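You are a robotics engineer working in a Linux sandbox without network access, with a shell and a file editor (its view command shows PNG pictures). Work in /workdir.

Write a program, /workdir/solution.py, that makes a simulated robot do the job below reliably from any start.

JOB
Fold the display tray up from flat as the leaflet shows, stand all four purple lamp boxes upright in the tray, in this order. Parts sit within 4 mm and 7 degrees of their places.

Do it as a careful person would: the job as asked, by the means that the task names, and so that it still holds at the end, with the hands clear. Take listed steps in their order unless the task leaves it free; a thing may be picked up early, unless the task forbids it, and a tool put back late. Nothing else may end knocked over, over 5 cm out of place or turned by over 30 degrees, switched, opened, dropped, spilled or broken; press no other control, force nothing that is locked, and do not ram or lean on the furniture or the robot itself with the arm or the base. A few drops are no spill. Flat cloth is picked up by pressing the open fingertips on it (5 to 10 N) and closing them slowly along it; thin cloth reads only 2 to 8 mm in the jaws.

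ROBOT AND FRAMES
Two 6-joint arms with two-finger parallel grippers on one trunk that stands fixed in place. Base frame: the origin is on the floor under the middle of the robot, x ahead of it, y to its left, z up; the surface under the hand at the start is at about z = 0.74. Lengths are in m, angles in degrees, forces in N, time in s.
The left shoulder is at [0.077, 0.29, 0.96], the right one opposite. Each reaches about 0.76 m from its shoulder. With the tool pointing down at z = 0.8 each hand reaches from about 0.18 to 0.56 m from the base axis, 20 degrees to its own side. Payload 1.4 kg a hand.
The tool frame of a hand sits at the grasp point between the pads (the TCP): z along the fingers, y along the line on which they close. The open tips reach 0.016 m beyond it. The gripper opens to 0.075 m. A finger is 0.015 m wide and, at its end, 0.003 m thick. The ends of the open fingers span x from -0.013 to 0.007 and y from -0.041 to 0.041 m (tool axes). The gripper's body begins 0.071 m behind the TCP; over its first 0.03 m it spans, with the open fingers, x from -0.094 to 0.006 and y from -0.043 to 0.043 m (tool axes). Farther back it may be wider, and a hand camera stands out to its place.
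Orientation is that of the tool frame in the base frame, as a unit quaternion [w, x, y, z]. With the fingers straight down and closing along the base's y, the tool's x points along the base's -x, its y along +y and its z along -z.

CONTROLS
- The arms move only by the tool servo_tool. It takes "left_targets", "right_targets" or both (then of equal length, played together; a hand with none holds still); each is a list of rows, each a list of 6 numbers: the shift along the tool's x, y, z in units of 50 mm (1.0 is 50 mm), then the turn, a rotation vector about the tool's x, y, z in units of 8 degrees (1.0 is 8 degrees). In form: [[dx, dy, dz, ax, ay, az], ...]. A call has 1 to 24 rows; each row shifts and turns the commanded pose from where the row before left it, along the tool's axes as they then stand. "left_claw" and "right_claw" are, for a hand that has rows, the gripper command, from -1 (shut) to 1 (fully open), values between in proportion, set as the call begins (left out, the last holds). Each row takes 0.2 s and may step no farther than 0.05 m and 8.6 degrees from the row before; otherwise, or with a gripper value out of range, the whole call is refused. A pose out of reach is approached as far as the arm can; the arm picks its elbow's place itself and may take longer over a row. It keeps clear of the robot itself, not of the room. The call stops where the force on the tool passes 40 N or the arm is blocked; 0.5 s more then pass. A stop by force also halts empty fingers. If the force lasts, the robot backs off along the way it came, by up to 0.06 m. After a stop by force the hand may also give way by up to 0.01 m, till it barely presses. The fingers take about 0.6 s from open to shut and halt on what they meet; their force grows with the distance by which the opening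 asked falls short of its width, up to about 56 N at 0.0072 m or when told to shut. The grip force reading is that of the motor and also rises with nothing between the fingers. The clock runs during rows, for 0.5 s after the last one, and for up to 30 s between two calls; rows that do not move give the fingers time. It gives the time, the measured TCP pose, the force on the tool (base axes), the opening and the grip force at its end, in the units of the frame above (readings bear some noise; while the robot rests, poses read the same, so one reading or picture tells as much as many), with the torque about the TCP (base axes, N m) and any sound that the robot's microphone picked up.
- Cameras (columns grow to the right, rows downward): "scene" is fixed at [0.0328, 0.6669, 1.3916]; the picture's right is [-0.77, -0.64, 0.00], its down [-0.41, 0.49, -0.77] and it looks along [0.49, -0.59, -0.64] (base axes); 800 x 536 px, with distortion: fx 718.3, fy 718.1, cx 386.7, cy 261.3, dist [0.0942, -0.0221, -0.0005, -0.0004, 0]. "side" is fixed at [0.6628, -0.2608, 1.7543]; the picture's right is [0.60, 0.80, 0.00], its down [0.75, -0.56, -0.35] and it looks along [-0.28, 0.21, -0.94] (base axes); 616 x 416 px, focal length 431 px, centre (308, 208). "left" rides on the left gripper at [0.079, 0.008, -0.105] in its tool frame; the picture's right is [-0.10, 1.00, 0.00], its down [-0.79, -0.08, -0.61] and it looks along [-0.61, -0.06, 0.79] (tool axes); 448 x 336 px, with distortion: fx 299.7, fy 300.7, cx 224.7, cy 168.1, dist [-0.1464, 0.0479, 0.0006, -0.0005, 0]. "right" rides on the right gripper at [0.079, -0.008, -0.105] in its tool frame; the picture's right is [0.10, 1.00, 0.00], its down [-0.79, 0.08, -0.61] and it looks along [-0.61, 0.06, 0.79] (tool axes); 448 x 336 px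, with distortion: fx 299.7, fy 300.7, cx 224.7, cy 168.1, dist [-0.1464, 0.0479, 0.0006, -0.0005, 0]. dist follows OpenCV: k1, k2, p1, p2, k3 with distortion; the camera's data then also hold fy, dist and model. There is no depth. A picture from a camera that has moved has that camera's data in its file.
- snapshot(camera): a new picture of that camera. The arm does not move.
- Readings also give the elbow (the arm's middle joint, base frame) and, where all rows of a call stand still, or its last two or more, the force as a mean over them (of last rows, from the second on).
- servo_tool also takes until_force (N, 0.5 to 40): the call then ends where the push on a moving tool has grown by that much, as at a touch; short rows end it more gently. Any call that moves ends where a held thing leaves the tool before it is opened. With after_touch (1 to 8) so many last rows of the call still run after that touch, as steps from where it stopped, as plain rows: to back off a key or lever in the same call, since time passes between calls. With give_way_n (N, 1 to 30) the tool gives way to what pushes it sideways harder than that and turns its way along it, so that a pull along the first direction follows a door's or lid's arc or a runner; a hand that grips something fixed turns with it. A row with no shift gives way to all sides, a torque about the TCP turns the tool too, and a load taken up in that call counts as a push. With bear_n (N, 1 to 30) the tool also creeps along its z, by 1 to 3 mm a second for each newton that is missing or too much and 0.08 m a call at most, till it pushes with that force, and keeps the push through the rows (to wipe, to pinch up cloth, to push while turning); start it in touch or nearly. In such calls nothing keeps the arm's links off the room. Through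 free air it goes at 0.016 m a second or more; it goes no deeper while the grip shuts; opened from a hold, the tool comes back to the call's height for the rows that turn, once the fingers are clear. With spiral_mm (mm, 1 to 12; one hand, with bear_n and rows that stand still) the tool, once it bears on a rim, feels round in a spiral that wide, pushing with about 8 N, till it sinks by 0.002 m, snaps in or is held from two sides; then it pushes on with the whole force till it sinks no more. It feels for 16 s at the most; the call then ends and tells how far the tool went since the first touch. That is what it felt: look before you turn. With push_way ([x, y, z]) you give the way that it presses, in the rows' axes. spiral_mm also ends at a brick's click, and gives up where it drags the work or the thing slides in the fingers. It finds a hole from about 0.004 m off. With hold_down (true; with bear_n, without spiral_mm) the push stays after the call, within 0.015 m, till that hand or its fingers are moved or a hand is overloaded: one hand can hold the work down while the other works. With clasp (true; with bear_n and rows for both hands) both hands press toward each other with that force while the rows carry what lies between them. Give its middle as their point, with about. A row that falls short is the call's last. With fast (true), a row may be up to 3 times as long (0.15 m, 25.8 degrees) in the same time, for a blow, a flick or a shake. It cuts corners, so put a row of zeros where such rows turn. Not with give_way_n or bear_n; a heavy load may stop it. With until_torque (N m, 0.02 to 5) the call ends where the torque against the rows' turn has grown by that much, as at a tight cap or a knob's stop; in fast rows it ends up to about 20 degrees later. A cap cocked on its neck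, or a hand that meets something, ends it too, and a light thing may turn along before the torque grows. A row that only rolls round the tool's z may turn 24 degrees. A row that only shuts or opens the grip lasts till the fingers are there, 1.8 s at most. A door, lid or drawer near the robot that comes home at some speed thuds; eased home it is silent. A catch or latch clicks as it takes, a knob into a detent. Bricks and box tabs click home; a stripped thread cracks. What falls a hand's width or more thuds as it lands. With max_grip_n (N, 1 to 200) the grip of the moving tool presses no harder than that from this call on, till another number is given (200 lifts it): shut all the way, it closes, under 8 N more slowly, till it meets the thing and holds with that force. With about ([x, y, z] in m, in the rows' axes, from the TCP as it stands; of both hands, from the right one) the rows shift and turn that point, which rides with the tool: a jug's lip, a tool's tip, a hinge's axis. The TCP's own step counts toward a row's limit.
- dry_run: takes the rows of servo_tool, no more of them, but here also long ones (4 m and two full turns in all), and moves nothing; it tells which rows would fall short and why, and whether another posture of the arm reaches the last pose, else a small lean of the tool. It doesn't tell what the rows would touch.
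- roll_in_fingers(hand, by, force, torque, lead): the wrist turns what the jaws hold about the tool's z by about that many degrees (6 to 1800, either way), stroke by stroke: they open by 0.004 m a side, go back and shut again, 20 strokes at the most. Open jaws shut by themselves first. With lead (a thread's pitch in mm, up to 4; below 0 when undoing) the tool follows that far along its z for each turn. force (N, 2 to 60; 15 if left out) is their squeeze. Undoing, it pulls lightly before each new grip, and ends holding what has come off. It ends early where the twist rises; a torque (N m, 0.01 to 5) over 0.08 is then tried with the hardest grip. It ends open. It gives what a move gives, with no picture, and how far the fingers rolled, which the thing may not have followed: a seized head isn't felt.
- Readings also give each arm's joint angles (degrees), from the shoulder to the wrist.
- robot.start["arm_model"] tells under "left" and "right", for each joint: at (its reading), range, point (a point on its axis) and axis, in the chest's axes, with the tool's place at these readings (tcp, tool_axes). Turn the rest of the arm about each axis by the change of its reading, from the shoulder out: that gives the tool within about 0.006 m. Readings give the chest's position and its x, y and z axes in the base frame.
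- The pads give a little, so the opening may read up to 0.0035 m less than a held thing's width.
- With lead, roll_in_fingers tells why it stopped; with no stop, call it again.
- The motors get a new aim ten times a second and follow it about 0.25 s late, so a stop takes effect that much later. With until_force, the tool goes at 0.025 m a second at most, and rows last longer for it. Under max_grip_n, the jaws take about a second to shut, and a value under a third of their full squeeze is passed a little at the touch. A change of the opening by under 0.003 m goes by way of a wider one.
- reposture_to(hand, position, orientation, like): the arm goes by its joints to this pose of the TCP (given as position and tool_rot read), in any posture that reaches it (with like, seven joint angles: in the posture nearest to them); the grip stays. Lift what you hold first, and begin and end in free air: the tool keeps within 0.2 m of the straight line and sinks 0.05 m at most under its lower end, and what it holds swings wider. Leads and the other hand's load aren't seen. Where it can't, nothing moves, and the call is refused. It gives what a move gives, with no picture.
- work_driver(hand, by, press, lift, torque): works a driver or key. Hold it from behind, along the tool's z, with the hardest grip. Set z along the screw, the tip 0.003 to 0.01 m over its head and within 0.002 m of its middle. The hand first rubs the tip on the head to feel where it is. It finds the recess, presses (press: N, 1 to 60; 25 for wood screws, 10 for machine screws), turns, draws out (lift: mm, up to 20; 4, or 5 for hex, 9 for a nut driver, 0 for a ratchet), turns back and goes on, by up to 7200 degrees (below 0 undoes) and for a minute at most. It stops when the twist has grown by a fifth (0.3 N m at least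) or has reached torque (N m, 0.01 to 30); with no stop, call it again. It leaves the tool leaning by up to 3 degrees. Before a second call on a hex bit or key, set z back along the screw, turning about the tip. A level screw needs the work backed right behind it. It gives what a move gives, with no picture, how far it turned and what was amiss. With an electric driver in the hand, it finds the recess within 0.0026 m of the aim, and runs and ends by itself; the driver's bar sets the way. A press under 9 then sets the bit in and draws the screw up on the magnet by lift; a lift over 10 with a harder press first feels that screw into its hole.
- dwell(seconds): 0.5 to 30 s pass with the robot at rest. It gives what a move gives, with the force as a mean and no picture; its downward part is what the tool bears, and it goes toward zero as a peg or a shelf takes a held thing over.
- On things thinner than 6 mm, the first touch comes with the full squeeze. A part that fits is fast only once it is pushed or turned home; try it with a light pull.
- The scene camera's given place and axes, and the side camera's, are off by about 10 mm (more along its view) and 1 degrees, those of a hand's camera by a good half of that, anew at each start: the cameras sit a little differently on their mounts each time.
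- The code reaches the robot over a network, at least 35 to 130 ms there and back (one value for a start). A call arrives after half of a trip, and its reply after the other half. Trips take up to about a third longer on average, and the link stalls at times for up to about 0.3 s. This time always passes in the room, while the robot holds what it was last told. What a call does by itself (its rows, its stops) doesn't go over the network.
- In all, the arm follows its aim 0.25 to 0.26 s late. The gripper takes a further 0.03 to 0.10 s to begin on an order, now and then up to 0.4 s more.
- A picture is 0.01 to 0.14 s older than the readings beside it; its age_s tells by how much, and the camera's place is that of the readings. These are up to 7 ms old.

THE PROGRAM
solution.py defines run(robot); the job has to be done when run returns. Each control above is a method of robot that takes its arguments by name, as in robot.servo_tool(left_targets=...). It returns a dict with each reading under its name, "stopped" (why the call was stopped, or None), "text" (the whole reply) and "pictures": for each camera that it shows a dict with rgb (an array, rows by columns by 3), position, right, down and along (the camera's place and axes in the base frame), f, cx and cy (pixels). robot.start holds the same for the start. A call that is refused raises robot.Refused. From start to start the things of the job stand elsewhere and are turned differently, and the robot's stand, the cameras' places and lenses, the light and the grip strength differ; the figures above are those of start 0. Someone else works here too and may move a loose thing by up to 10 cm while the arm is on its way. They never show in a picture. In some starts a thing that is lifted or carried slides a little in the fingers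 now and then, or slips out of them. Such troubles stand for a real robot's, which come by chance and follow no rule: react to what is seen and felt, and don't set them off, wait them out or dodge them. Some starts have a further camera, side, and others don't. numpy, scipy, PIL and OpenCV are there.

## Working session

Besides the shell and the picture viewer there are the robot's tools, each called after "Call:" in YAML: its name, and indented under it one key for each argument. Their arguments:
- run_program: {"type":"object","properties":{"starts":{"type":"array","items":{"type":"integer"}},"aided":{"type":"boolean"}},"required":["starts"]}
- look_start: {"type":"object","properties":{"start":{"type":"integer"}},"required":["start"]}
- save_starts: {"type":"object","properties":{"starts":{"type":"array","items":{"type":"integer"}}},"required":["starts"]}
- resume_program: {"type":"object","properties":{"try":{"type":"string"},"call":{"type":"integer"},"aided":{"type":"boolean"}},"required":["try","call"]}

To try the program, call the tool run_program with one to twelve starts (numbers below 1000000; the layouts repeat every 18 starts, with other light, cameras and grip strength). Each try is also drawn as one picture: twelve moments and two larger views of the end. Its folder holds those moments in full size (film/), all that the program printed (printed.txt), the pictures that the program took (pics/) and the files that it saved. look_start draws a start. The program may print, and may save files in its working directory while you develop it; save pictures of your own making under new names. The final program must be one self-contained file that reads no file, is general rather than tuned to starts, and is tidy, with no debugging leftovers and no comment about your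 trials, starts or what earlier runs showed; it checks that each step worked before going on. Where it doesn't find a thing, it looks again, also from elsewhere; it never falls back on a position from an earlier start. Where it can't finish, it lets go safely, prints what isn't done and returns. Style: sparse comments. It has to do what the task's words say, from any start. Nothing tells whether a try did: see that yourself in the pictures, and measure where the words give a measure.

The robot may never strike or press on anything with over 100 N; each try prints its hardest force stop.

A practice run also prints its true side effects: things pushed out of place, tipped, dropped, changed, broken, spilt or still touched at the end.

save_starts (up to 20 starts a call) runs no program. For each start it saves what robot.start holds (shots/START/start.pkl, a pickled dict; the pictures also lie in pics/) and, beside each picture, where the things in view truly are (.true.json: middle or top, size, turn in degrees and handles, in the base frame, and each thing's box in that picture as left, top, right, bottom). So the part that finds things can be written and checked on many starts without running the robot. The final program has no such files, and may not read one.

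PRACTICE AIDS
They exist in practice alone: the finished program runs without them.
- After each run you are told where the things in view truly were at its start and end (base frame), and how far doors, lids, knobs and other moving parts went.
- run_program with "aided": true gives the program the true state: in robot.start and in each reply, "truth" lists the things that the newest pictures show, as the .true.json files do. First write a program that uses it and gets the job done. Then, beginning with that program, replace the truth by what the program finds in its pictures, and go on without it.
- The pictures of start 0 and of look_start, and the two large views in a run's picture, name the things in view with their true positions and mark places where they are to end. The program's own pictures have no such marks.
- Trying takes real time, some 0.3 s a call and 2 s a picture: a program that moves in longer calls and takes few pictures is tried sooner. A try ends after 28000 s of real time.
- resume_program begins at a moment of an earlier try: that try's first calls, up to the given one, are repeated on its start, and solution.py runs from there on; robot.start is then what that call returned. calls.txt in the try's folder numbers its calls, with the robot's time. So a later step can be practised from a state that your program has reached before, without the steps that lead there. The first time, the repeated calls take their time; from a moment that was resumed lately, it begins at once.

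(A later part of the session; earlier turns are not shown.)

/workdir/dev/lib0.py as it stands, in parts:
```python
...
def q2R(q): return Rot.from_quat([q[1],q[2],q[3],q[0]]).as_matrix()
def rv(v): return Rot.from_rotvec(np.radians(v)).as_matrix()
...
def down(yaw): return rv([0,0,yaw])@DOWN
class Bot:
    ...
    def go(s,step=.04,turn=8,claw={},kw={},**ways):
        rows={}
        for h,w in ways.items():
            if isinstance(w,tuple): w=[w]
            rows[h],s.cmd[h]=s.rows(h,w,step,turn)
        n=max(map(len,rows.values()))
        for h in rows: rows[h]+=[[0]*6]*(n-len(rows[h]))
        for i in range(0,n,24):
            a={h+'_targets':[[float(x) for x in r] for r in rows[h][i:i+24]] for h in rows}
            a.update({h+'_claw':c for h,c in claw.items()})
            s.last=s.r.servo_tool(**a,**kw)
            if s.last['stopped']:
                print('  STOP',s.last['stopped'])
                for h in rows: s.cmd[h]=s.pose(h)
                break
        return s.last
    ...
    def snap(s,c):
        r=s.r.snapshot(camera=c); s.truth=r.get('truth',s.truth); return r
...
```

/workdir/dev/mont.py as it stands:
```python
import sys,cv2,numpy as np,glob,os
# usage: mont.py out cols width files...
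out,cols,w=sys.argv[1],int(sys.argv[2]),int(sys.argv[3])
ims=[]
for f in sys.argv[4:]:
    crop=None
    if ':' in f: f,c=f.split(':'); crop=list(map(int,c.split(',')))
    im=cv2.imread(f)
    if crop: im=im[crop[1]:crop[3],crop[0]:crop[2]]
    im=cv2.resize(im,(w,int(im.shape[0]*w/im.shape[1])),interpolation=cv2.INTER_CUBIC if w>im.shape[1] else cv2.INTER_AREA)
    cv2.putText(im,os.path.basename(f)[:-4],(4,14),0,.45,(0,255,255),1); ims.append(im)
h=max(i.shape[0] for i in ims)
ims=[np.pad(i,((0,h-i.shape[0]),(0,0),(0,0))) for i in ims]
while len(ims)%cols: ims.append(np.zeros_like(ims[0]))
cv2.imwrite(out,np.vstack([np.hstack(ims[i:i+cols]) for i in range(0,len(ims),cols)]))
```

View /workdir/tmp/a.png

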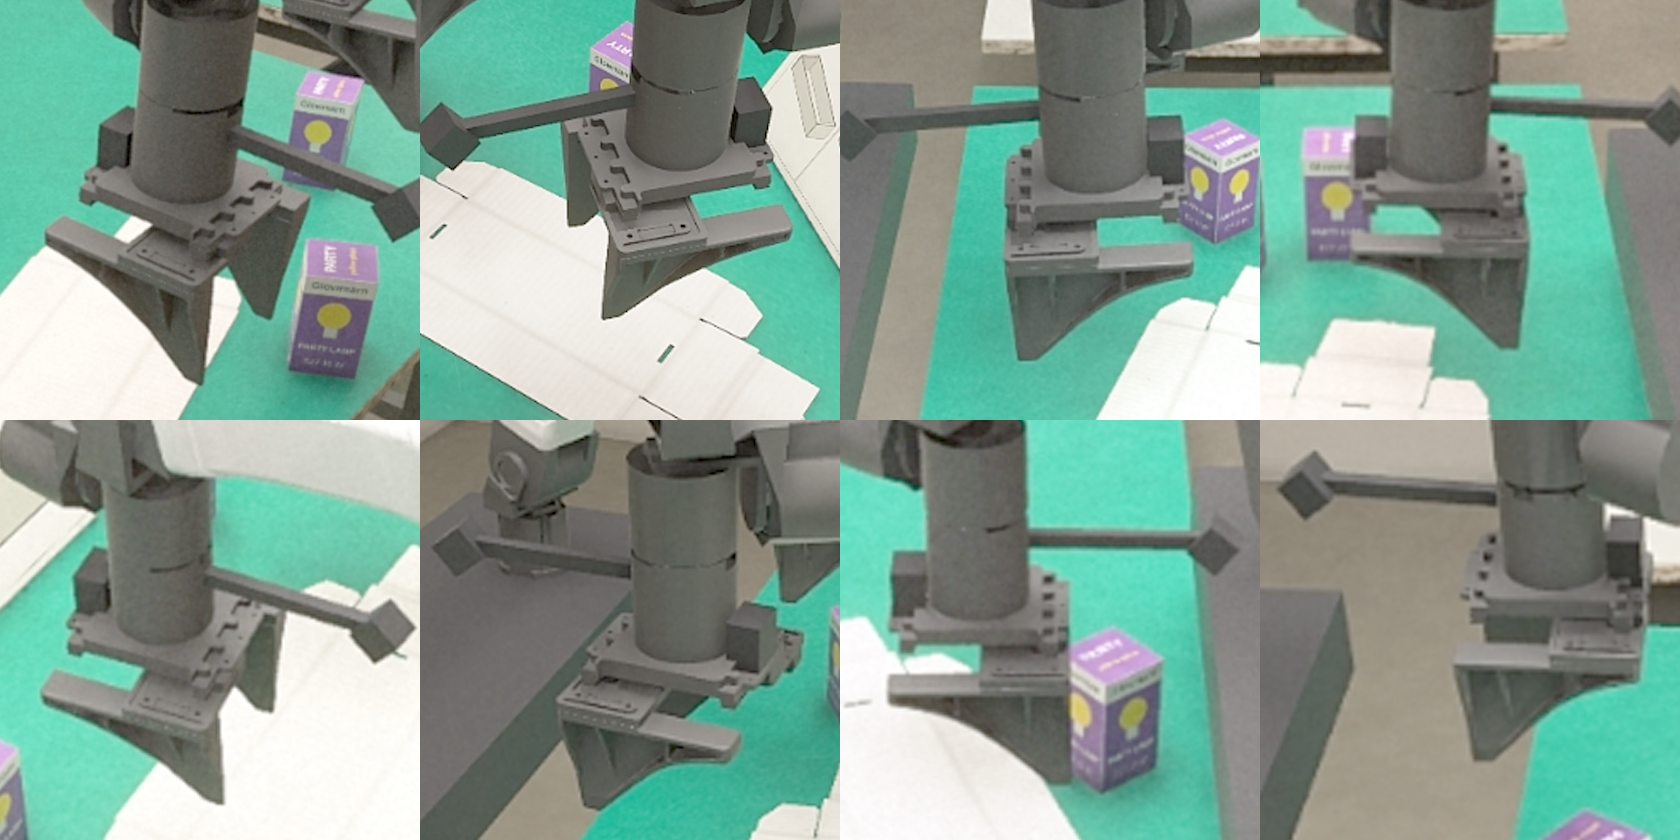

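```bash
cd /workdir/dev && cat >> lib0.py <<'E'
def ang_line(t):
    return ' '.join('%s=%.0f'%(''.join(w[0] for w in x['name'].split()[2:]),x['now']) for x in sorted(t,key=lambda x:x['name']) if 'now' in x)+' '+str([(x['centre'],x['yaw'],x['tilt']) for x in t if x['name']=='display tray'])
def ik(h,p,R):
    s=1 if h=='left' else -1
    W=np.array(p)+R@[-.0442,0,-.1663]-[.06,.3*s,.96]
    az=np.arctan2(W[1],W[0]); e=np.array([np.cos(az),np.sin(az),0]); n=np.array([-e[1],e[0],0])
    z=R[:,2]; j6=np.degrees(np.arcsin(z@n)); pit=np.arctan2(z@e,-z[2])
    r=W@e-.02-.074*np.sin(pit); hh=W[2]+.074*np.cos(pit); d=np.hypot(r,hh)
    L1,L2=.264,.2523
    if d>L1+L2: return d,None
    a=np.arccos((L1*L1+d*d-L2*L2)/(2*L1*d)); g=np.arccos((L1*L1+L2*L2-d*d)/(2*L1*L2))
    j2=90-np.degrees(np.arctan2(hh,r)+a); j4=180-np.degrees(g)+13.76
    j5=180-np.degrees(pit)-j2-j4
    x0=-(e*np.cos(pit)+np.array([0,0,1])*np.sin(pit))
    j7=np.degrees(np.arctan2(np.cross(x0,R[:,0])@z,x0@R[:,0]))
    return d,np.array([np.degrees(az),j2,j4,j5,j6,j7])
class Tray:
    def __init__(s,truth):
        t=[x for x in truth if x['name']=='display tray'][0]
        s.yaw=(t['yaw']+180)%180-90; s.R=rv([0,0,s.yaw]); s.o=np.array([*t['centre'][:2],.74])
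    def pose(s,tip,R,off=(0,0,.016)):
        R=s.R@R; return s.o+s.R@np.array(tip,float)-R@np.array(off),R
    def tip(s,pose,off=(0,0,.016)):
        return s.R.T@(pose[0]+pose[1]@np.array(off)-s.o)
E
cat > e2.py <<'E'
def run(robot):
    b=Bot(robot); T=Tray(b.truth)
    def rep(tag):
        print(tag,'t',b.last['t'],'| L',(T.tip(b.pose('left'))*1000).round(1),'c',(T.tip(b.cmd['left'])*1000).round(1),b.last['left_wrist_force'],'| R',(T.tip(b.pose('right'))*1000).round(1),'c',(T.tip(b.cmd['right'])*1000).round(1),b.last['right_wrist_force'])
        print('      ',ang_line(b.last['truth']))
    RH=rv([30,0,0])@down(90)
    RL=rv([-15,0,0])@rv([0,-35,0])@down(-90)
    b.go(right=T.pose([0.01,-.04,.10],RH),left=T.pose([-.115,.07,.12],RL),claw=dict(left=-1,right=-1)); rep('a')
    print(b.last['left_joint angles'],ik('left',*b.pose('left')));print(b.last['right_joint angles'],ik('right',*b.pose('right')))
    b.go(right=T.pose([0.01,-.04,.025],RH),left=T.pose([-.115,.07,.025],RL)); rep('b')
    b.snap('left'); b.snap('right')
    for z in (.015,.01,.005,0,-.005,-.01,-.015):
        b.go(right=T.pose([0.01,-.04,z],RH),left=T.pose([-.115,.07,max(z,-.005)],RL)); rep('z')
    b.snap('left'); b.snap('right')
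    for x in (-.105,-.1,-.095,-.09,-.085):
        b.go(left=T.pose([x,.07,-.003],RL)); rep('x')
    b.snap('left'); b.snap('right')
    for x,z in ((-.085,.003),(-.085,.008),(-.083,.015),(-.08,.022),(-.075,.03)):
        b.go(left=T.pose([x,.07,z],RL)); rep('up')
    b.snap('left'); b.snap('right')
E
cat lib0.py e2.py > ../solution.py
```

```text
(no output)
```

Call:
run_program:
  starts: [17]
  aided: true

```text
start 17: the program ran to its end; ended at 20 s after 27 calls; force stops 0; side effects: counter tray is still touched; picture: runs/003_start17/film.png
truly, at the start (base frame, m): display tray middle [0.376, -0.001, 0.741], turned -93.0 degrees; purple lamp box middle [0.528, 0.413, 0.788], turned 162.0 degrees; purple lamp box middle [0.399, 0.424, 0.788], turned 149.0 degrees; purple lamp box middle [0.563, -0.213, 0.788], turned -125.0 degrees; purple lamp box middle [0.601, -0.044, 0.788], turned 166.0 degrees; display tray left inner wall middle [0.388, 0.21, 0.741], turned to -0.0 degrees (shut 90.0, open 0.0); display tray left wall top middle [0.386, 0.181, 0.741], turned to -0.0 degrees (shut 90.0, open 0.0); display tray left front ear middle [0.313, 0.145, 0.741], turned to 0.0 degrees (shut 90.0, open 0.0); display tray left outer wall middle [0.385, 0.152, 0.741], turned to 0.0 degrees (shut 90.0, open 0.0); display tray left back ear middle [0.455, 0.138, 0.741], turned to 0.0 degrees (shut 90.0, open 0.0); display tray front wall middle [0.303, 0.003, 0.741], turned to -0.0 degrees (shut 90.0, open 0.0); display tray right inner wall middle [0.365, -0.212, 0.741], turned to -0.0 degrees (shut 90.0, open 0.0); display tray back wall middle [0.449, -0.005, 0.741], turned to -0.0 degrees (shut 90.0, open 0.0); display tray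 right wall top middle [0.366, -0.183, 0.741], turned to -0.0 degrees (shut 90.0, open 0.0); display tray right outer wall middle [0.368, -0.153, 0.741], turned to 0.0 degrees (shut 90.0, open 0.0); display tray right front ear middle [0.297, -0.139, 0.741], turned to 0.0 degrees (shut 90.0, open 0.0)
truly, at the end (base frame, m): display tray middle [0.376, 0.0, 0.741], turned -93.0 degrees; purple lamp box middle [0.528, 0.413, 0.788], turned 162.0 degrees; purple lamp box middle [0.399, 0.424, 0.788], turned 149.0 degrees; purple lamp box middle [0.563, -0.213, 0.788], turned -125.0 degrees; purple lamp box middle [0.601, -0.044, 0.788], turned 166.0 degrees; display tray back wall middle [0.45, -0.004, 0.741], turned to 0.0 degrees (shut 90.0, open 0.0); display tray front wall middle [0.303, 0.004, 0.741], turned to 0.0 degrees (shut 90.0, open 0.0); display tray left front ear middle [0.313, 0.146, 0.742], turned to 0.0 degrees (shut 90.0, open 0.0); display tray right outer wall middle [0.368, -0.153, 0.741], turned to 0.0 degrees (shut 90.0, open 0.0); display tray right back ear middle [0.44, -0.146, 0.741], turned to 0.0 degrees (shut 90.0, open 0.0); display tray right front ear middle [0.297, -0.139, 0.741], turned to 0.0 degrees (shut 90.0, open 0.0); display tray left outer wall middle [0.385, 0.152, 0.741], turned to 0.0 degrees (shut 90.0, open 0.0); display tray right wall top middle [0.367, -0.183, 0.742], turned to -0.0 degrees (shut 90.0, open 0.0); display tray left wall top middle [0.386, 0.182, 0.742], turned to -0.0 degrees (shut 90.0, open 0.0); display tray right inner wall middle [0.365, -0.211, 0.742], turned to -0.0 degrees (shut 90.0, open 0.0); display tray left inner wall middle [0.388, 0.211, 0.742], turned to -0.0 degrees (shut 90.0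, open 0.0)
truly, parts that move: display tray left inner wall turns from 90 (shut) to 0 (open) degrees: -0 at the start, -0 to -0 on the way, -0 at the end; display tray left wall top turns from 90 (shut) to 0 (open) degrees: -0 at the start, -0 to -0 on the way, -0 at the end; display tray left front ear turns from 90 (shut) to 0 (open) degrees: 0 at the start, 0 to 0 on the way, 0 at the end; display tray left outer wall turns from 90 (shut) to 0 (open) degrees: 0 at the start, 0 to 0 on the way, 0 at the end; display tray left back ear turns from 90 (shut) to 0 (open) degrees: 0 at the start, 0 to 0 on the way, 0 at the end; display tray front wall turns from 90 (shut) to 0 (open) degrees: -0 at the start, -0 to -0 on the way, 0 at the end; display tray right inner wall turns from 90 (shut) to 0 (open) degrees: -0 at the start, -0 to -0 on the way, -0 at the end; display tray back wall turns from 90 (shut) to 0 (open) degrees: -0 at the start, -0 to -0 on the way, 0 at the end
=-0 row=0 rwt=-0 [([0.376, -0.001, 0.741], -93.0, 0)]
x t 11.6 | L [-106.5   71.8   17.4] c [-105.   70.   -3.] [-1.7, 0.4, -1.7] | R [ 10.7 -40.4   4.5] c [ 10. -40. -15.] [-4.5, -5.1, 12.4]
       bw=0 fw=0 lfe=0 liw=-0 low=0 lwt=-0 rbe=0 rfe=0 riw=-0 row=0 rwt=-0 [([0.376, -0.001, 0.741], -93.0, 0)]
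x t 12.4 | L [-101.    71.3   18.5] c [-100.   70.   -3.] [-2.4, 1.4, 2.2] | R [ 10.7 -40.4   4.5] c [ 10. -40. -15.] [-3.9, -4.2, 13.2]
       bw=0 fw=0 lfe=0 liw=-0 low=0 lwt=-0 rbe=0 rfe=0 riw=-0 row=0 rwt=-0 [([0.376, -0.001, 0.741], -93.0, 0)]
x t 13.2 | L [-96.5  71.3  18.7] c [-95.  70.  -3.] [-0.9, -0.3, 0.9] | R [ 10.6 -40.4   4.5] c [ 10. -40. -15.] [-5.2, -4.2, 14.1]
       bw=0 fw=0 lfe=0 liw=-0 low=0 lwt=-0 rbe=0 rfe=0 riw=-0 row=0 rwt=-0 [([0.376, -0.001, 0.741], -93.0, 0)]
x t 14.1 | L [-91.4  71.9  18.7] c [-90.  70.  -3.] [-0.9, 1.2, 2.2] | R [ 10.6 -40.4   4.5] c [ 10. -40. -15.] [-3.9, -4.6, 13.1]
       bw=0 fw=0 lfe=0 liw=-0 low=0 lwt=-0 rbe=0 rfe=0 riw=-0 row=0 rwt=-0 [([0.376, -0.001, 0.741], -93.0, 0)]
x t 14.9 | L [-86.6  71.3  19. ] c [-85.  70.  -3.] [-0.8, -1.2, 1.1] | R [ 10.7 -40.3   4.5] c [ 10. -40. -15.] [-5.3, -3.5, 14.4]
       bw=0 fw=0 lfe=0 liw=-0 low=0 lwt=-0 rbe=0 rfe=0 riw=-0 row=0 rwt=-0 [([0.376, -0.001, 0.741], -93.0, 0)]
up t 16.1 | L [-86.5  71.6  21.9] c [-85.  70.   3.] [-0.8, -0.2, -1.0] | R [ 10.7 -40.3   4.5] c [ 10. -40. -15.] [-4.0, -5.2, 12.9]
       bw=0 fw=0 lfe=0 liw=-0 low=0 lwt=-0 rbe=0 rfe=0 riw=-0 row=0 rwt=-0 [([0.376, -0.001, 0.741], -93.0, 0)]
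up t 16.9 | L [-86.2  71.9  27.6] c [-85.  70.   8.] [-0.4, -1.3, -2.2] | R [ 10.7 -40.2   4.5] c [ 10. -40. -15.] [-4.2, -4.9, 13.4]
       bw=0 fw=0 lfe=0 liw=-0 low=0 lwt=-0 rbe=0 rfe=0 riw=-0 row=0 rwt=-0 [([0.376, 0.0, 0.741], -93.0, 0)]
up t 17.8 | L [-84.3  71.2  34.9] c [-83.  70.  15.] [-1.6, -0.2, -3.9] | R [ 10.7 -40.2   4.5] c [ 10. -40. -15.] [-5.2, -5.1, 13.2]
       bw=0 fw=0 lfe=0 liw=-0 low=0 lwt=-0 rbe=0 rfe=0 riw=-0 row=0 rwt=-0 [([0.376, 0.0, 0.741], -93.0, 0)]
up t 18.6 | L [-81.1  70.8  41.5] c [-80.  70.  22.] [1.8, -0.5, -2.9] | R [ 10.7 -40.2   4.5] c [ 10. -40. -15.] [-4.8, -4.9, 12.5]
       bw=0 fw=0 lfe=0 liw=-0 low=0 lwt=-0 rbe=0 rfe=0 riw=-0 row=0 rwt=-0 [([0.376, 0.0, 0.741], -93.0, 0)]
up t 19.4 | L [-76.   71.3  49.1] c [-75.  70.  30.] [-0.2, 1.3, -0.4] | R [ 10.7 -40.2   4.5] c [ 10. -40. -15.] [-4.4, -3.8, 13.6]
       bw=0 fw=0 lfe=0 liw=-0 low=0 lwt=-0 rbe=0 rfe=0 riw=-0 row=0 rwt=-0 [([0.376, 0.0, 0.741], -93.0, 0)]
```

```bash
cd /workdir/runs/003_start17; grep -v 'bw=\|fw=' printed.txt | head -16; cd pics;  python3 ../../../dev/mont.py /workdir/tmp/a.png 4 448 $(ls *.png | grep -v ^000)
```

```text
a t 3.0 | L [-115.4   69.1  121.7] c [-115.   70.  120.] [1.8, -1.0, 0.9] | R [  8.7 -42.8 100.1] c [ 10. -40. 100.] [-3.4, -3.0, -0.2]
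[65.7, -4.5, 0.0, 142.1, 12.6, 114.0, -28.5] (np.float64(0.2253133200750354), array([-65.7355,  -4.4111, 142.0719,  12.7264,  24.0209,  28.5626]))
[32.6, 24.5, 0.0, 105.1, 32.2, 66.4, -50.0] (np.float64(0.3611720806710619), array([ 32.5769,  24.4725, 105.01  ,  32.2663,  23.587 , -49.9779]))
b t 4.3 | L [-115.5   66.9   26.8] c [-115.   70.   25.] [-1.5, 3.0, 3.0] | R [ 12.7 -39.2  27.8] c [ 10. -40.  25.] [0.5, 0.9, 1.1]
z t 5.5 | L [-114.7   68.4   17.6] c [-115.   70.   15.] [-1.4, 0.0, 2.6] | R [ 11.  -40.8  16.7] c [ 10. -40.  15.] [0.0, 0.4, 0.8]
z t 6.3 | L [-115.    68.2   17.7] c [-115.   70.   10.] [-0.7, -0.6, 0.8] | R [ 10.8 -40.4  11.8] c [ 10. -40.  10.] [0.6, -0.6, 0.8]
z t 7.1 | L [-114.9   68.3   17.6] c [-115.   70.    5.] [0.6, -0.7, 1.7] | R [ 10.8 -41.1   6.2] c [ 10. -40.   5.] [-3.2, -2.5, 2.2]
z t 8.0 | L [-115.    68.3   17.6] c [-115.   70.    0.] [0.0, -0.3, 0.6] | R [ 11.  -40.8   5.4] c [ 10. -40.   0.] [-2.3, -1.4, 4.1]
z t 8.8 | L [-115.    68.3   17.6] c [-115.   70.   -5.] [-0.7, 0.1, 0.1] | R [ 10.9 -40.7   5. ] c [ 10. -40.  -5.] [-3.3, -2.5, 6.9]
z t 9.6 | L [-115.    68.4   17.6] c [-115.   70.   -5.] [-0.1, 0.1, 1.8] | R [ 10.4 -40.2   4.7] c [ 10. -40. -10.] [-5.7, -6.5, 11.4]
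z t 10.5 | L [-115.    68.4   17.6] c [-115.   70.   -5.] [-0.7, -0.4, 1.0] | R [ 10.7 -40.5   4.3] c [ 10. -40. -15.] [-7.4, -5.4, 13.7]
x t 11.6 | L [-106.5   71.8   17.4] c [-105.   70.   -3.] [-1.7, 0.4, -1.7] | R [ 10.7 -40.4   4.5] c [ 10. -40. -15.] [-4.5, -5.1, 12.4]
x t 12.4 | L [-101.    71.3   18.5] c [-100.   70.   -3.] [-2.4, 1.4, 2.2] | R [ 10.7 -40.4   4.5] c [ 10. -40. -15.] [-3.9, -4.2, 13.2]
x t 13.2 | L [-96.5  71.3  18.7] c [-95.  70.  -3.] [-0.9, -0.3, 0.9] | R [ 10.6 -40.4   4.5] c [ 10. -40. -15.] [-5.2, -4.2, 14.1]
x t 14.1 | L [-91.4  71.9  18.7] c [-90.  70.  -3.] [-0.9, 1.2, 2.2] | R [ 10.6 -40.4   4.5] c [ 10. -40. -15.] [-3.9, -4.6, 13.1]
x t 14.9 | L [-86.6  71.3  19. ] c [-85.  70.  -3.] [-0.8, -1.2, 1.1] | R [ 10.7 -40.3   4.5] c [ 10. -40. -15.] [-5.3, -3.5, 14.4]
```

View /workdir/tmp/a.png

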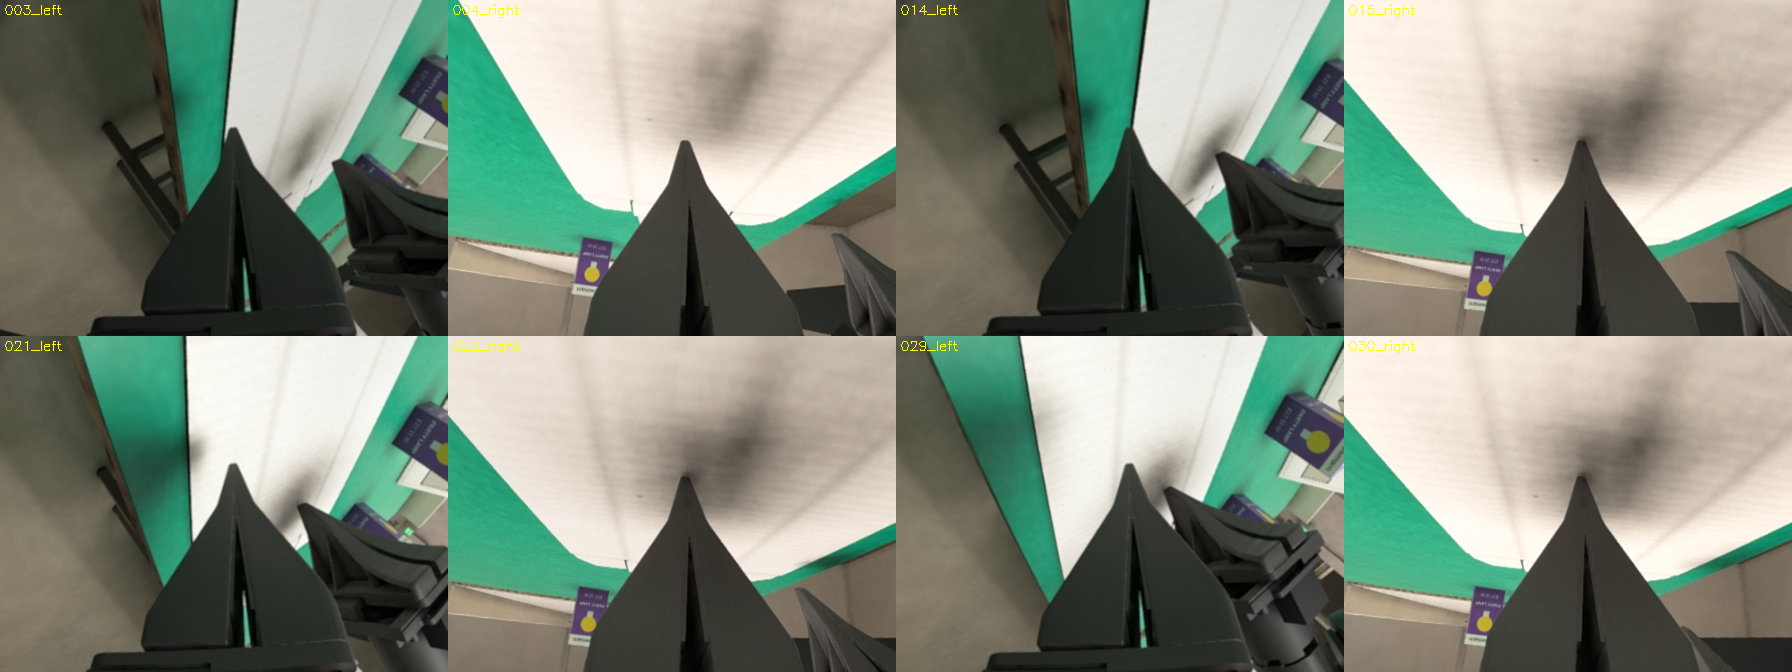

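```bash
cd /workdir/dev && python3 - <<'E'
s=open('lib0.py').read()
s=s.replace("""            if s.last['stopped']:
""","""            ex={k:v for k,v in s.last.items() if not any(w in k for w in('stopped','text','position','tool_rot','wrist_force','mean force','_moment','grip_width','gripper_force','joint angles','elbow','allow a turn','chest','truth','pictures')) and k!='t'}
            if ex: print('  EXTRA',ex)
            if s.last['stopped']:
""")
open('lib0.py','w').write(s)
E
cat > e2.py <<'E'
def run(robot):
    b=Bot(robot); T=Tray(b.truth)
    def rep(tag):
        print(tag,'| L',(T.tip(b.pose('left'))*1000).round(1),'c',(T.tip(b.cmd['left'])*1000).round(1),b.last['left_wrist_force'],'| R',(T.tip(b.pose('right'))*1000).round(1),ang_line(b.last['truth']).replace('=-0','=0'),file=open('log.txt','a'))
    RH=rv([30,0,0])@down(90)
    RL=rv([-15,0,0])@rv([0,-35,0])@down(-90)
    b.go(right=T.pose([0.01,-.04,.10],RH),left=T.pose([-.115,.07,.12],RL),claw=dict(left=-1,right=-1)); rep('a')
    b.go(right=T.pose([0.01,-.04,.025],RH),left=T.pose([-.115,.07,.025],RL)); rep('b')
    b.go(right=T.pose([0.01,-.04,-.015],RH),left=T.pose([-.115,.07,.005],RL)); rep('b')
    print(b.last['text'])
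    b.go(left=T.pose([-.115,.07,.025],RL))
    b.cmd['left']=b.pose('left')
    RL=rv([-15,0,0])@rv([0,-20,0])@down(-90)
    b.go(left=T.pose([-.115,.07,.02],RL)); rep('b')
    for z in (.01,0,-.005):
        b.go(left=T.pose([-.115,.07,z],RL)); rep('z')
    for x in (-.105,-.1,-.095,-.09,-.085):
        b.go(left=T.pose([x,.07,-.003],RL)); rep('x')
    b.snap('left'); b.snap('right')
    for x,z in ((-.085,.003),(-.085,.008),(-.083,.015),(-.08,.022),(-.075,.03)):
        b.go(left=T.pose([x,.07,z],RL)); rep('up')
    b.snap('left'); b.snap('right')
E
cat lib0.py e2.py > ../solution.py
```

```text
(no output)
```

Call:
run_program:
  starts: [17]
  aided: true

```text
start 17: the program ran to its end; ended at 19 s after 22 calls; force stops 0; side effects: none; picture: runs/004_start17/film.png
truly, at the start (base frame, m): display tray middle [0.376, -0.001, 0.741], turned -93.0 degrees; purple lamp box middle [0.528, 0.413, 0.788], turned 162.0 degrees; purple lamp box middle [0.399, 0.424, 0.788], turned 149.0 degrees; purple lamp box middle [0.563, -0.213, 0.788], turned -125.0 degrees; purple lamp box middle [0.601, -0.044, 0.788], turned 166.0 degrees; display tray left inner wall middle [0.388, 0.21, 0.741], turned to -0.0 degrees (shut 90.0, open 0.0); display tray left wall top middle [0.386, 0.181, 0.741], turned to -0.0 degrees (shut 90.0, open 0.0); display tray left front ear middle [0.313, 0.145, 0.741], turned to 0.0 degrees (shut 90.0, open 0.0); display tray left outer wall middle [0.385, 0.152, 0.741], turned to 0.0 degrees (shut 90.0, open 0.0); display tray left back ear middle [0.455, 0.138, 0.741], turned to 0.0 degrees (shut 90.0, open 0.0); display tray front wall middle [0.303, 0.003, 0.741], turned to -0.0 degrees (shut 90.0,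 open 0.0); display tray right inner wall middle [0.365, -0.212, 0.741], turned to -0.0 degrees (shut 90.0, open 0.0); display tray back wall middle [0.449, -0.005, 0.741], turned to -0.0 degrees (shut 90.0, open 0.0); display tray right wall top middle [0.366, -0.183, 0.741], turned to -0.0 degrees (shut 90.0, open 0.0); display tray right outer wall middle [0.368, -0.153, 0.741], turned to 0.0 degrees (shut 90.0, open 0.0); display tray right front ear middle [0.297, -0.139, 0.741], turned to 0.0 degrees (shut 90.0, open 0.0)
truly, at the end (base frame, m): display tray middle [0.376, -0.001, 0.741], turned -93.0 degrees; purple lamp box middle [0.528, 0.413, 0.788], turned 162.0 degrees; purple lamp box middle [0.399, 0.424, 0.788], turned 149.0 degrees; purple lamp box middle [0.563, -0.213, 0.788], turned -125.0 degrees; purple lamp box middle [0.601, -0.044, 0.788], turned 166.0 degrees; display tray back wall middle [0.449, -0.005, 0.741], turned to -0.0 degrees (shut 90.0, open 0.0); display tray front wall middle [0.303, 0.003, 0.741], turned to -0.0 degrees (shut 90.0, open 0.0); display tray left front ear middle [0.313, 0.145, 0.741], turned to 0.0 degrees (shut 90.0, open 0.0); display tray right outer wall middle [0.368, -0.153, 0.741], turned to 0.0 degrees (shut 90.0, open 0.0); display tray right back ear middle [0.44, -0.147, 0.741], turned to 0.0 degrees (shut 90.0, open 0.0); display tray left outer wall middle [0.385, 0.152, 0.741], turned to 0.0 degrees (shut 90.0, open 0.0); display tray right front ear middle [0.297, -0.139, 0.741], turned to 0.0 degrees (shut 90.0, open 0.0); display tray right wall top middle [0.366, -0.183, 0.741], turned to -0.0 degrees (shut 90.0, open 0.0); display tray left wall top middle [0.386, 0.181, 0.741], turned to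 -0.0 degrees (shut 90.0, open 0.0); display tray right inner wall middle [0.365, -0.212, 0.741], turned to -0.0 degrees (shut 90.0, open 0.0); display tray left inner wall middle [0.388, 0.21, 0.741], turned to -0.0 degrees (shut 90.0, open 0.0)
truly, parts that move: display tray left inner wall turns from 90 (shut) to 0 (open) degrees: -0 at the start, -0 to -0 on the way, -0 at the end; display tray left wall top turns from 90 (shut) to 0 (open) degrees: -0 at the start, -0 to -0 on the way, -0 at the end; display tray left front ear turns from 90 (shut) to 0 (open) degrees: 0 at the start, 0 to 0 on the way, 0 at the end; display tray left outer wall turns from 90 (shut) to 0 (open) degrees: 0 at the start, 0 to 0 on the way, 0 at the end; display tray left back ear turns from 90 (shut) to 0 (open) degrees: 0 at the start, 0 to 0 on the way, 0 at the end; display tray front wall turns from 90 (shut) to 0 (open) degrees: -0 at the start, -0 to -0 on the way, -0 at the end; display tray right inner wall turns from 90 (shut) to 0 (open) degrees: -0 at the start, -0 to -0 on the way, -0 at the end; display tray back wall turns from 90 (shut) to 0 (open) degrees: -0 at the start, -0 to -0 on the way, -0 at the end
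  EXTRA {'left hand out of reach, approached as far as the arm can': "row 1 (row 1: the arm would meet the robot's body; short by 0.011 m and 0.0 degrees)"}
t: 5.2
left_position: [0.2553, 0.0768, 0.7701]
left_tool_rot: [0.302, 0.659, 0.68, 0.113]
left_wrist_force: [0.2, -0.8, 1.3]
left_moment: [0.03, 0.02, 0.0]
left_grip_width: 0.0
left_gripper_force: 45.5
left_joint angles: [66.0, 19.7, 0.0, 150.5, -19.8, 114.4, -28.7]
left_elbow: [0.1042, 0.201, 1.2091]
left hand out of reach, approached as far as the arm can: row 1 (row 1: the arm would meet the robot's body; short by 0.011 m and 0.0 degrees)
right_position: [0.384, -0.0499, 0.7602]
right_tool_rot: [0.187, -0.663, 0.703, 0.176]
right_wrist_force: [0.3, 0.4, 0.4]
right_moment: [-0.06, 0.07, -0.02]
right_grip_width: 0.0
right_gripper_force: 45.2
right_joint angles: [32.7, 36.5, 0.0, 111.4, 13.6, 66.4, -50.0]
right_elbow: [0.209, -0.2042, 1.1719]
left joints allow a turn about the tool's z of: [0.0, -10.0]
right joints allow a turn about the tool's z of: [170.0, -60.0]
chest position: [-0.0001, -0.0, 0.9601]
chest axes: [[1.0, 0.0, 0.0], [0.0, 1.0, 0.0], [0.0, 0.0, 1.0]]
```

```bash
cd /workdir/runs/004*; ls; cat log.txt | sed 's/ [a-z]*=0//g'; cd pics;  python3 ../../../dev/mont.py /workdir/tmp/a.png 4 448 $(ls *.png | grep -v ^000)
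```

```text
calls.txt
film
film.png
log.txt
pics
printed.txt
solution.py
a | L [-115.4   69.1  121.7] c [-115.   70.  120.] [1.8, -1.0, 0.9] | R [  8.7 -42.8 100.1] [([0.376, -0.001, 0.741], -93.0, 0)]
b | L [-115.5   66.9   26.8] c [-115.   70.   25.] [-1.5, 3.0, 3.0] | R [ 12.7 -39.2  27.8] [([0.376, -0.001, 0.741], -93.0, 0)]
b | L [-115.5   67.9   17.4] c [-115.   70.    5.] [0.2, -0.8, 1.3] | R [ 10.6 -40.5   6.3] [([0.376, -0.001, 0.741], -93.0, 0)]
b | L [-113.9   67.7   23.7] c [-115.   70.   20.] [-0.7, -2.2, -0.3] | R [ 10.7 -40.6   6.3] [([0.376, -0.001, 0.741], -93.0, 0)]
z | L [-113.    67.9   14.3] c [-115.   70.   10.] [-1.5, -0.6, 0.4] | R [ 10.6 -40.6   6.3] [([0.376, -0.001, 0.741], -93.0, 0)]
z | L [-113.7   68.3    4.2] c [-115.   70.    0.] [0.2, -0.7, 2.2] | R [ 10.6 -40.6   6.3] [([0.376, -0.001, 0.741], -93.0, 0)]
z | L [-113.1   68.2   -0.2] c [-115.   70.   -5.] [-1.4, 0.4, 5.2] | R [ 10.6 -40.6   6.3] [([0.376, -0.001, 0.741], -93.0, 0)]
x | L [-112.5   68.4   -0.3] c [-105.   70.   -3.] [-6.3, 0.3, 5.7] | R [ 10.6 -40.6   6.3] [([0.376, -0.001, 0.741], -93.0, 0)]
x | L [-112.3   68.4   -0.3] c [-100.   70.   -3.] [-8.4, 1.9, 7.4] | R [ 10.5 -40.6   6.2] [([0.376, -0.001, 0.741], -93.0, 0)]
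x | L [-111.9   68.6   -0.4] c [-95.  70.  -3.] [-9.6, 0.6, 9.4] | R [ 10.5 -40.6   6.2] [([0.376, -0.001, 0.741], -93.0, 0)]
x | L [-111.7   68.7   -0.3] c [-90.  70.  -3.] [-10.4, 2.3, 13.2] | R [ 10.5 -40.6   6.2] [([0.376, -0.001, 0.741], -93.0, 0)]
x | L [-111.6   68.5   -0.3] c [-85.  70.  -3.] [-13.2, 2.8, 14.9] | R [ 10.5 -40.6   6.2] [([0.376, -0.001, 0.741], -93.0, 0)]
up | L [-92.4  71.5   5.4] c [-85.  70.   3.] [-2.0, 1.7, 1.9] | R [ 10.5 -40.6   6.1] [([0.376, -0.001, 0.741], -93.0, 0)]
up | L [-87.2  69.2   8.2] c [-85.  70.   8.] [-0.9, 0.0, -1.1] | R [ 10.4 -40.6   6.1] [([0.376, -0.001, 0.741], -93.0, 0)]
up | L [-83.3  69.1  15.6] c [-83.  70.  15.] [-0.4, 0.7, -2.8] | R [ 10.4 -40.7   6.1] [([0.376, -0.001, 0.741], -93.0, 0)]
up | L [-80.9  69.1  22. ] c [-80.  70.  22.] [0.1, 0.1, -1.4] | R [ 10.4 -40.7   6.1] [([0.376, -0.001, 0.741], -93.0, 0)]
up | L [-75.3  69.4  30.2] c [-75.  70.  30.] [0.4, 0.0, -0.6] | R [ 10.3 -40.7   6.1] [([0.376, -0.001, 0.741], -93.0, 0)]
```

```bash
cd /workdir/dev && cat >> lib0.py <<'E'
def jac(h,p,R):
    """6x6 Jacobian at point p (TCP) for joints (az, shoulder, elbow, pitch, yaw, roll) as ik() counts them."""
    s=1 if h=='left' else -1
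    d,q=ik(h,p,R); az,j2,j4,j5,j6,j7=np.radians(q)
    e=np.array([np.cos(az),np.sin(az),0]); n=np.array([-e[1],e[0],0]); Z=np.array([0,0,1.])
    B=np.array([.06,.3*s,.96]); S=B+.02*e; E=S+.264*(e*np.sin(j2)+Z*np.cos(j2))
    pit=np.pi-j2-j4-j5; dn=e*np.sin(pit)-Z*np.cos(pit)
    W=np.array(p)+R@[-.0442,0,-.1663]; P5=W-.074*dn
    ax=[Z,n,n,n,np.cross(dn,n),R[:,2]]; pt=[B,S,E,P5,W,W]
    return np.array([[*np.cross(a,p-o),*a] for a,o in zip(ax,pt)]).T
LOG=[]
def log(b,tag=''):
    LOG.append((tag,dict(b.cmd),{k:v for k,v in b.last.items() if k!='pictures'})); pickle.dump(LOG,open('log.pkl','wb'))
E
cat > e3.py <<'E'
def run(robot):
    b=Bot(robot); T=Tray(b.truth)
    rng=np.random.default_rng(0)
    for RH,RL,pl,pr in ((rv([30,0,0])@down(90),rv([-15,0,0])@rv([0,-15,0])@down(-90),[-.03,.29,0],[0,-.29,0]),
                        (down(0),down(-20),[.12,.2,0],[.11,-.32+.2,0])):
        pl=np.array(pl);pr=np.array(pr)
        b.go(right=T.pose(pr+[0,0,.14],RH),left=T.pose(pl+[0,0,.14],RL),claw=dict(left=-1,right=-1)); log(b)
        b.go(right=T.pose(pr+[0,0,.02],RH),left=T.pose(pl+[0,0,.02],RL)); log(b)
        for i in range(16):
            d=np.array([*rng.uniform(-.012,.012,2),-rng.uniform(.01,.025)])
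            if i==0: d[:2]=0
            w=rv(rng.uniform(-2,2,3))
            b.go(right=[T.pose(pr+d,w@RH)],left=[T.pose(pl+d,w@RL)]); 
            b.go(right=[b.cmd['right']]*3,left=[b.cmd['left']]*3); log(b,'c')
        b.go(right=T.pose(pr+[0,0,.14],RH),left=T.pose(pl+[0,0,.14],RL)); log(b)
E
cat lib0.py e3.py > ../solution.py
```

```text
(no output)
```

Call:
run_program:
  starts: [17]
  aided: true

```text
start 17: the program ran to its end; ended at 81 s after 70 calls; force stops 2, the hardest at 43 N; side effects: none; picture: runs/005_start17/film.png
truly, at the start (base frame, m): display tray middle [0.376, -0.001, 0.741], turned -93.0 degrees; purple lamp box middle [0.528, 0.413, 0.788], turned 162.0 degrees; purple lamp box middle [0.399, 0.424, 0.788], turned 149.0 degrees; purple lamp box middle [0.563, -0.213, 0.788], turned -125.0 degrees; purple lamp box middle [0.601, -0.044, 0.788], turned 166.0 degrees; display tray left inner wall middle [0.388, 0.21, 0.741], turned to -0.0 degrees (shut 90.0, open 0.0); display tray left wall top middle [0.386, 0.181, 0.741], turned to -0.0 degrees (shut 90.0, open 0.0); display tray left front ear middle [0.313, 0.145, 0.741], turned to 0.0 degrees (shut 90.0, open 0.0); display tray left outer wall middle [0.385, 0.152, 0.741], turned to 0.0 degrees (shut 90.0, open 0.0); display tray left back ear middle [0.455, 0.138, 0.741], turned to 0.0 degrees (shut 90.0, open 0.0); display tray front wall middle [0.303, 0.003, 0.741], turned to -0.0 degrees (shut 90.0, open 0.0); display tray right inner wall middle [0.365, -0.212, 0.741], turned to -0.0 degrees (shut 90.0, open 0.0); display tray back wall middle [0.449, -0.005, 0.741], turned to -0.0 degrees (shut 90.0, open 0.0); display tray right wall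 top middle [0.366, -0.183, 0.741], turned to -0.0 degrees (shut 90.0, open 0.0); display tray right outer wall middle [0.368, -0.153, 0.741], turned to 0.0 degrees (shut 90.0, open 0.0); display tray right front ear middle [0.297, -0.139, 0.741], turned to 0.0 degrees (shut 90.0, open 0.0)
truly, at the end (base frame, m): display tray middle [0.376, -0.001, 0.741], turned -93.0 degrees; purple lamp box middle [0.528, 0.413, 0.788], turned 162.0 degrees; purple lamp box middle [0.399, 0.424, 0.788], turned 149.0 degrees; purple lamp box middle [0.563, -0.213, 0.788], turned -125.0 degrees; purple lamp box middle [0.601, -0.044, 0.788], turned 166.0 degrees; display tray right back ear middle [0.44, -0.147, 0.741], turned to 0.0 degrees (shut 90.0, open 0.0); display tray left back ear middle [0.455, 0.138, 0.741], turned to 0.0 degrees (shut 90.0, open 0.0); display tray right outer wall middle [0.368, -0.153, 0.741], turned to 0.0 degrees (shut 90.0, open 0.0); display tray left inner wall middle [0.388, 0.21, 0.741], turned to -0.0 degrees (shut 90.0, open 0.0); display tray left wall top middle [0.386, 0.181, 0.741], turned to -0.0 degrees (shut 90.0, open 0.0); display tray back wall middle [0.449, -0.005, 0.741], turned to -0.0 degrees (shut 90.0, open 0.0); display tray left outer wall middle [0.385, 0.152, 0.741], turned to 0.0 degrees (shut 90.0, open 0.0); display tray right wall top middle [0.366, -0.183, 0.741], turned to -0.0 degrees (shut 90.0, open 0.0); display tray right inner wall middle [0.365, -0.212, 0.741], turned to -0.0 degrees (shut 90.0, open 0.0); display tray right front ear middle [0.297, -0.139, 0.741], turned to 0.0 degrees (shut 90.0, open 0.0); display tray left front ear middle [0.313, 0.145, 0.741], turned to 0.0 degrees (shut 90.0, open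 0.0)
truly, parts that move: display tray left inner wall turns from 90 (shut) to 0 (open) degrees: -0 at the start, -0 to -0 on the way, -0 at the end; display tray left wall top turns from 90 (shut) to 0 (open) degrees: -0 at the start, -0 to -0 on the way, -0 at the end; display tray left front ear turns from 90 (shut) to 0 (open) degrees: 0 at the start, 0 to 0 on the way, 0 at the end; display tray left outer wall turns from 90 (shut) to 0 (open) degrees: 0 at the start, 0 to 0 on the way, 0 at the end; display tray left back ear turns from 90 (shut) to 0 (open) degrees: 0 at the start, 0 to 0 on the way, 0 at the end; display tray front wall turns from 90 (shut) to 0 (open) degrees: -0 at the start, -0 to -0 on the way, -0 at the end; display tray right inner wall turns from 90 (shut) to 0 (open) degrees: -0 at the start, -0 to -0 on the way, -0 at the end; display tray back wall turns from 90 (shut) to 0 (open) degrees: -0 at the start, -0 to -0 on the way, -0 at the end

  EXTRA {'stops so far': '2, the hardest at 43 N'}
  EXTRA {'stops so far': '2, the hardest at 43 N'}
  EXTRA {'stops so far': '2, the hardest at 43 N'}
  EXTRA {'stops so far': '2, the hardest at 43 N'}
  EXTRA {'stops so far': '2, the hardest at 43 N'}
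  EXTRA {'stops so far': '2, the hardest at 43 N'}
  EXTRA {'stops so far': '2, the hardest at 43 N'}
  EXTRA {'stops so far': '2, the hardest at 43 N'}
  EXTRA {'stops so far': '2, the hardest at 43 N'}
  EXTRA {'stops so far': '2, the hardest at 43 N'}
  EXTRA {'stops so far': '2, the hardest at 43 N'}
  EXTRA {'stops so far': '2, the hardest at 43 N'}
  EXTRA {'stops so far': '2, the hardest at 43 N'}
  EXTRA {'stops so far': '2, the hardest at 43 N'}
  EXTRA {'stops so far': '2, the hardest at 43 N'}
  EXTRA {'stops so far': '2, the hardest at 43 N'}
  EXTRA {'stops so far': '2, the hardest at 43 N'}
  EXTRA {'stops so far': '2, the hardest at 43 N'}
  EXTRA {'stops so far': '2, the hardest at 43 N'}
  EXTRA {'stops so far': '2, the hardest at 43 N'}
  EXTRA {'stops so far': '2, the hardest at 43 N'}
  EXTRA {'stops so far': '2, the hardest at 43 N'}
  EXTRA {'stops so far': '2, the hardest at 43 N'}
  EXTRA {'stops so far': '2, the hardest at 43 N'}
  EXTRA {'stops so far': '2, the hardest at 43 N'}
  EXTRA {'stops so far': '2, the hardest at 43 N'}
  EXTRA {'stops so far': '2, the hardest at 43 N'}
  EXTRA {'stops so far': '2, the hardest at 43 N'}
  EXTRA {'stops so far': '2, the hardest at 43 N'}
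  EXTRA {'stops so far': '2, the hardest at 43 N'}
  EXTRA {'stops so far': '2, the hardest at 43 N'}
  EXTRA {'stops so far': '2, the hardest at 43 N'}
  EXTRA {'stops so far': '2, the hardest at 43 N'}
  EXTRA {'stops so far': '2, the hardest at 43 N'}
  EXTRA {'stops so far': '2, the hardest at 43 N'}
  EXTRA {'stops so far': '2, the hardest at 43 N'}
  EXTRA {'stops so far': '2, the hardest at 43 N'}
  EXTRA {'stops so far': '2, the hardest at 43 N'}
  EXTRA {'stops so far': '2, the hardest at 43 N'}
  EXTRA {'stops so far': '2, the hardest at 43 N'}
  EXTRA {'stops so far': '2, the hardest at 43 N'}
  EXTRA {'stops so far': '2, the hardest at 43 N'}
  EXTRA {'stops so far': '2, the hardest at 43 N'}
  EXTRA {'stops so far': '2, the hardest at 43 N'}
  EXTRA {'stops so far': '2, the hardest at 43 N'}
  EXTRA {'stops so far': '2, the hardest at 43 N'}
  EXTRA {'stops so far': '2, the hardest at 43 N'}
  EXTRA {'stops so far': '2, the hardest at 43 N'}
  EXTRA {'stops so far': '2, the hardest at 43 N'}
```

```bash
cd /workdir/dev; cat > a1.py <<'E'
from lib0 import *
import sys,glob
L=pickle.load(open(sorted(glob.glob('../runs/*/log.pkl'))[-1],'rb'))
for h in('left','right'):
  X=[];Y=[]
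  for tag,cmd,r in L:
    if tag!='c': continue
    p,R=np.array(r[h+'_position']),q2R(r[h+'_tool_rot'])
    q=ik(h,p,R)[1]; qc=ik(h,*cmd[h])[1]
    J=jac(h,p,R); w=np.r_[r[h+'_mean force'],r[h+'_moment']]
    X.append(np.radians(q-qc)); Y.append(J.T@w)
  X=np.array(X);Y=np.array(Y)
  for j in range(6):
    k=np.polyfit(X[:,j],Y[:,j],1); print(h,j,k.round(2),np.std(Y[:,j]-np.polyval(k,X[:,j])).round(3),Y[:,j].std().round(2))
E
python3 a1.py
```

```text
left 0 [61.16 -0.11] 0.216 0.45
left 1 [63.53 -0.62] 0.849 1.7
left 2 [58.28  0.09] 0.783 1.06
left 3 [17.29 -0.23] 0.62 0.79
left 4 [10.63  0.03] 0.134 0.29
left 5 [ 7.45 -0.02] 0.046 0.1
right 0 [64.79  0.06] 0.247 0.7
right 1 [66.68 -0.59] 0.937 1.55
right 2 [72.69  0.28] 0.65 1.09
right 3 [13.11 -0.09] 0.628 0.79
right 4 [11.93  0.08] 0.143 0.26
right 5 [7.32 0.03] 0.064 0.11
```

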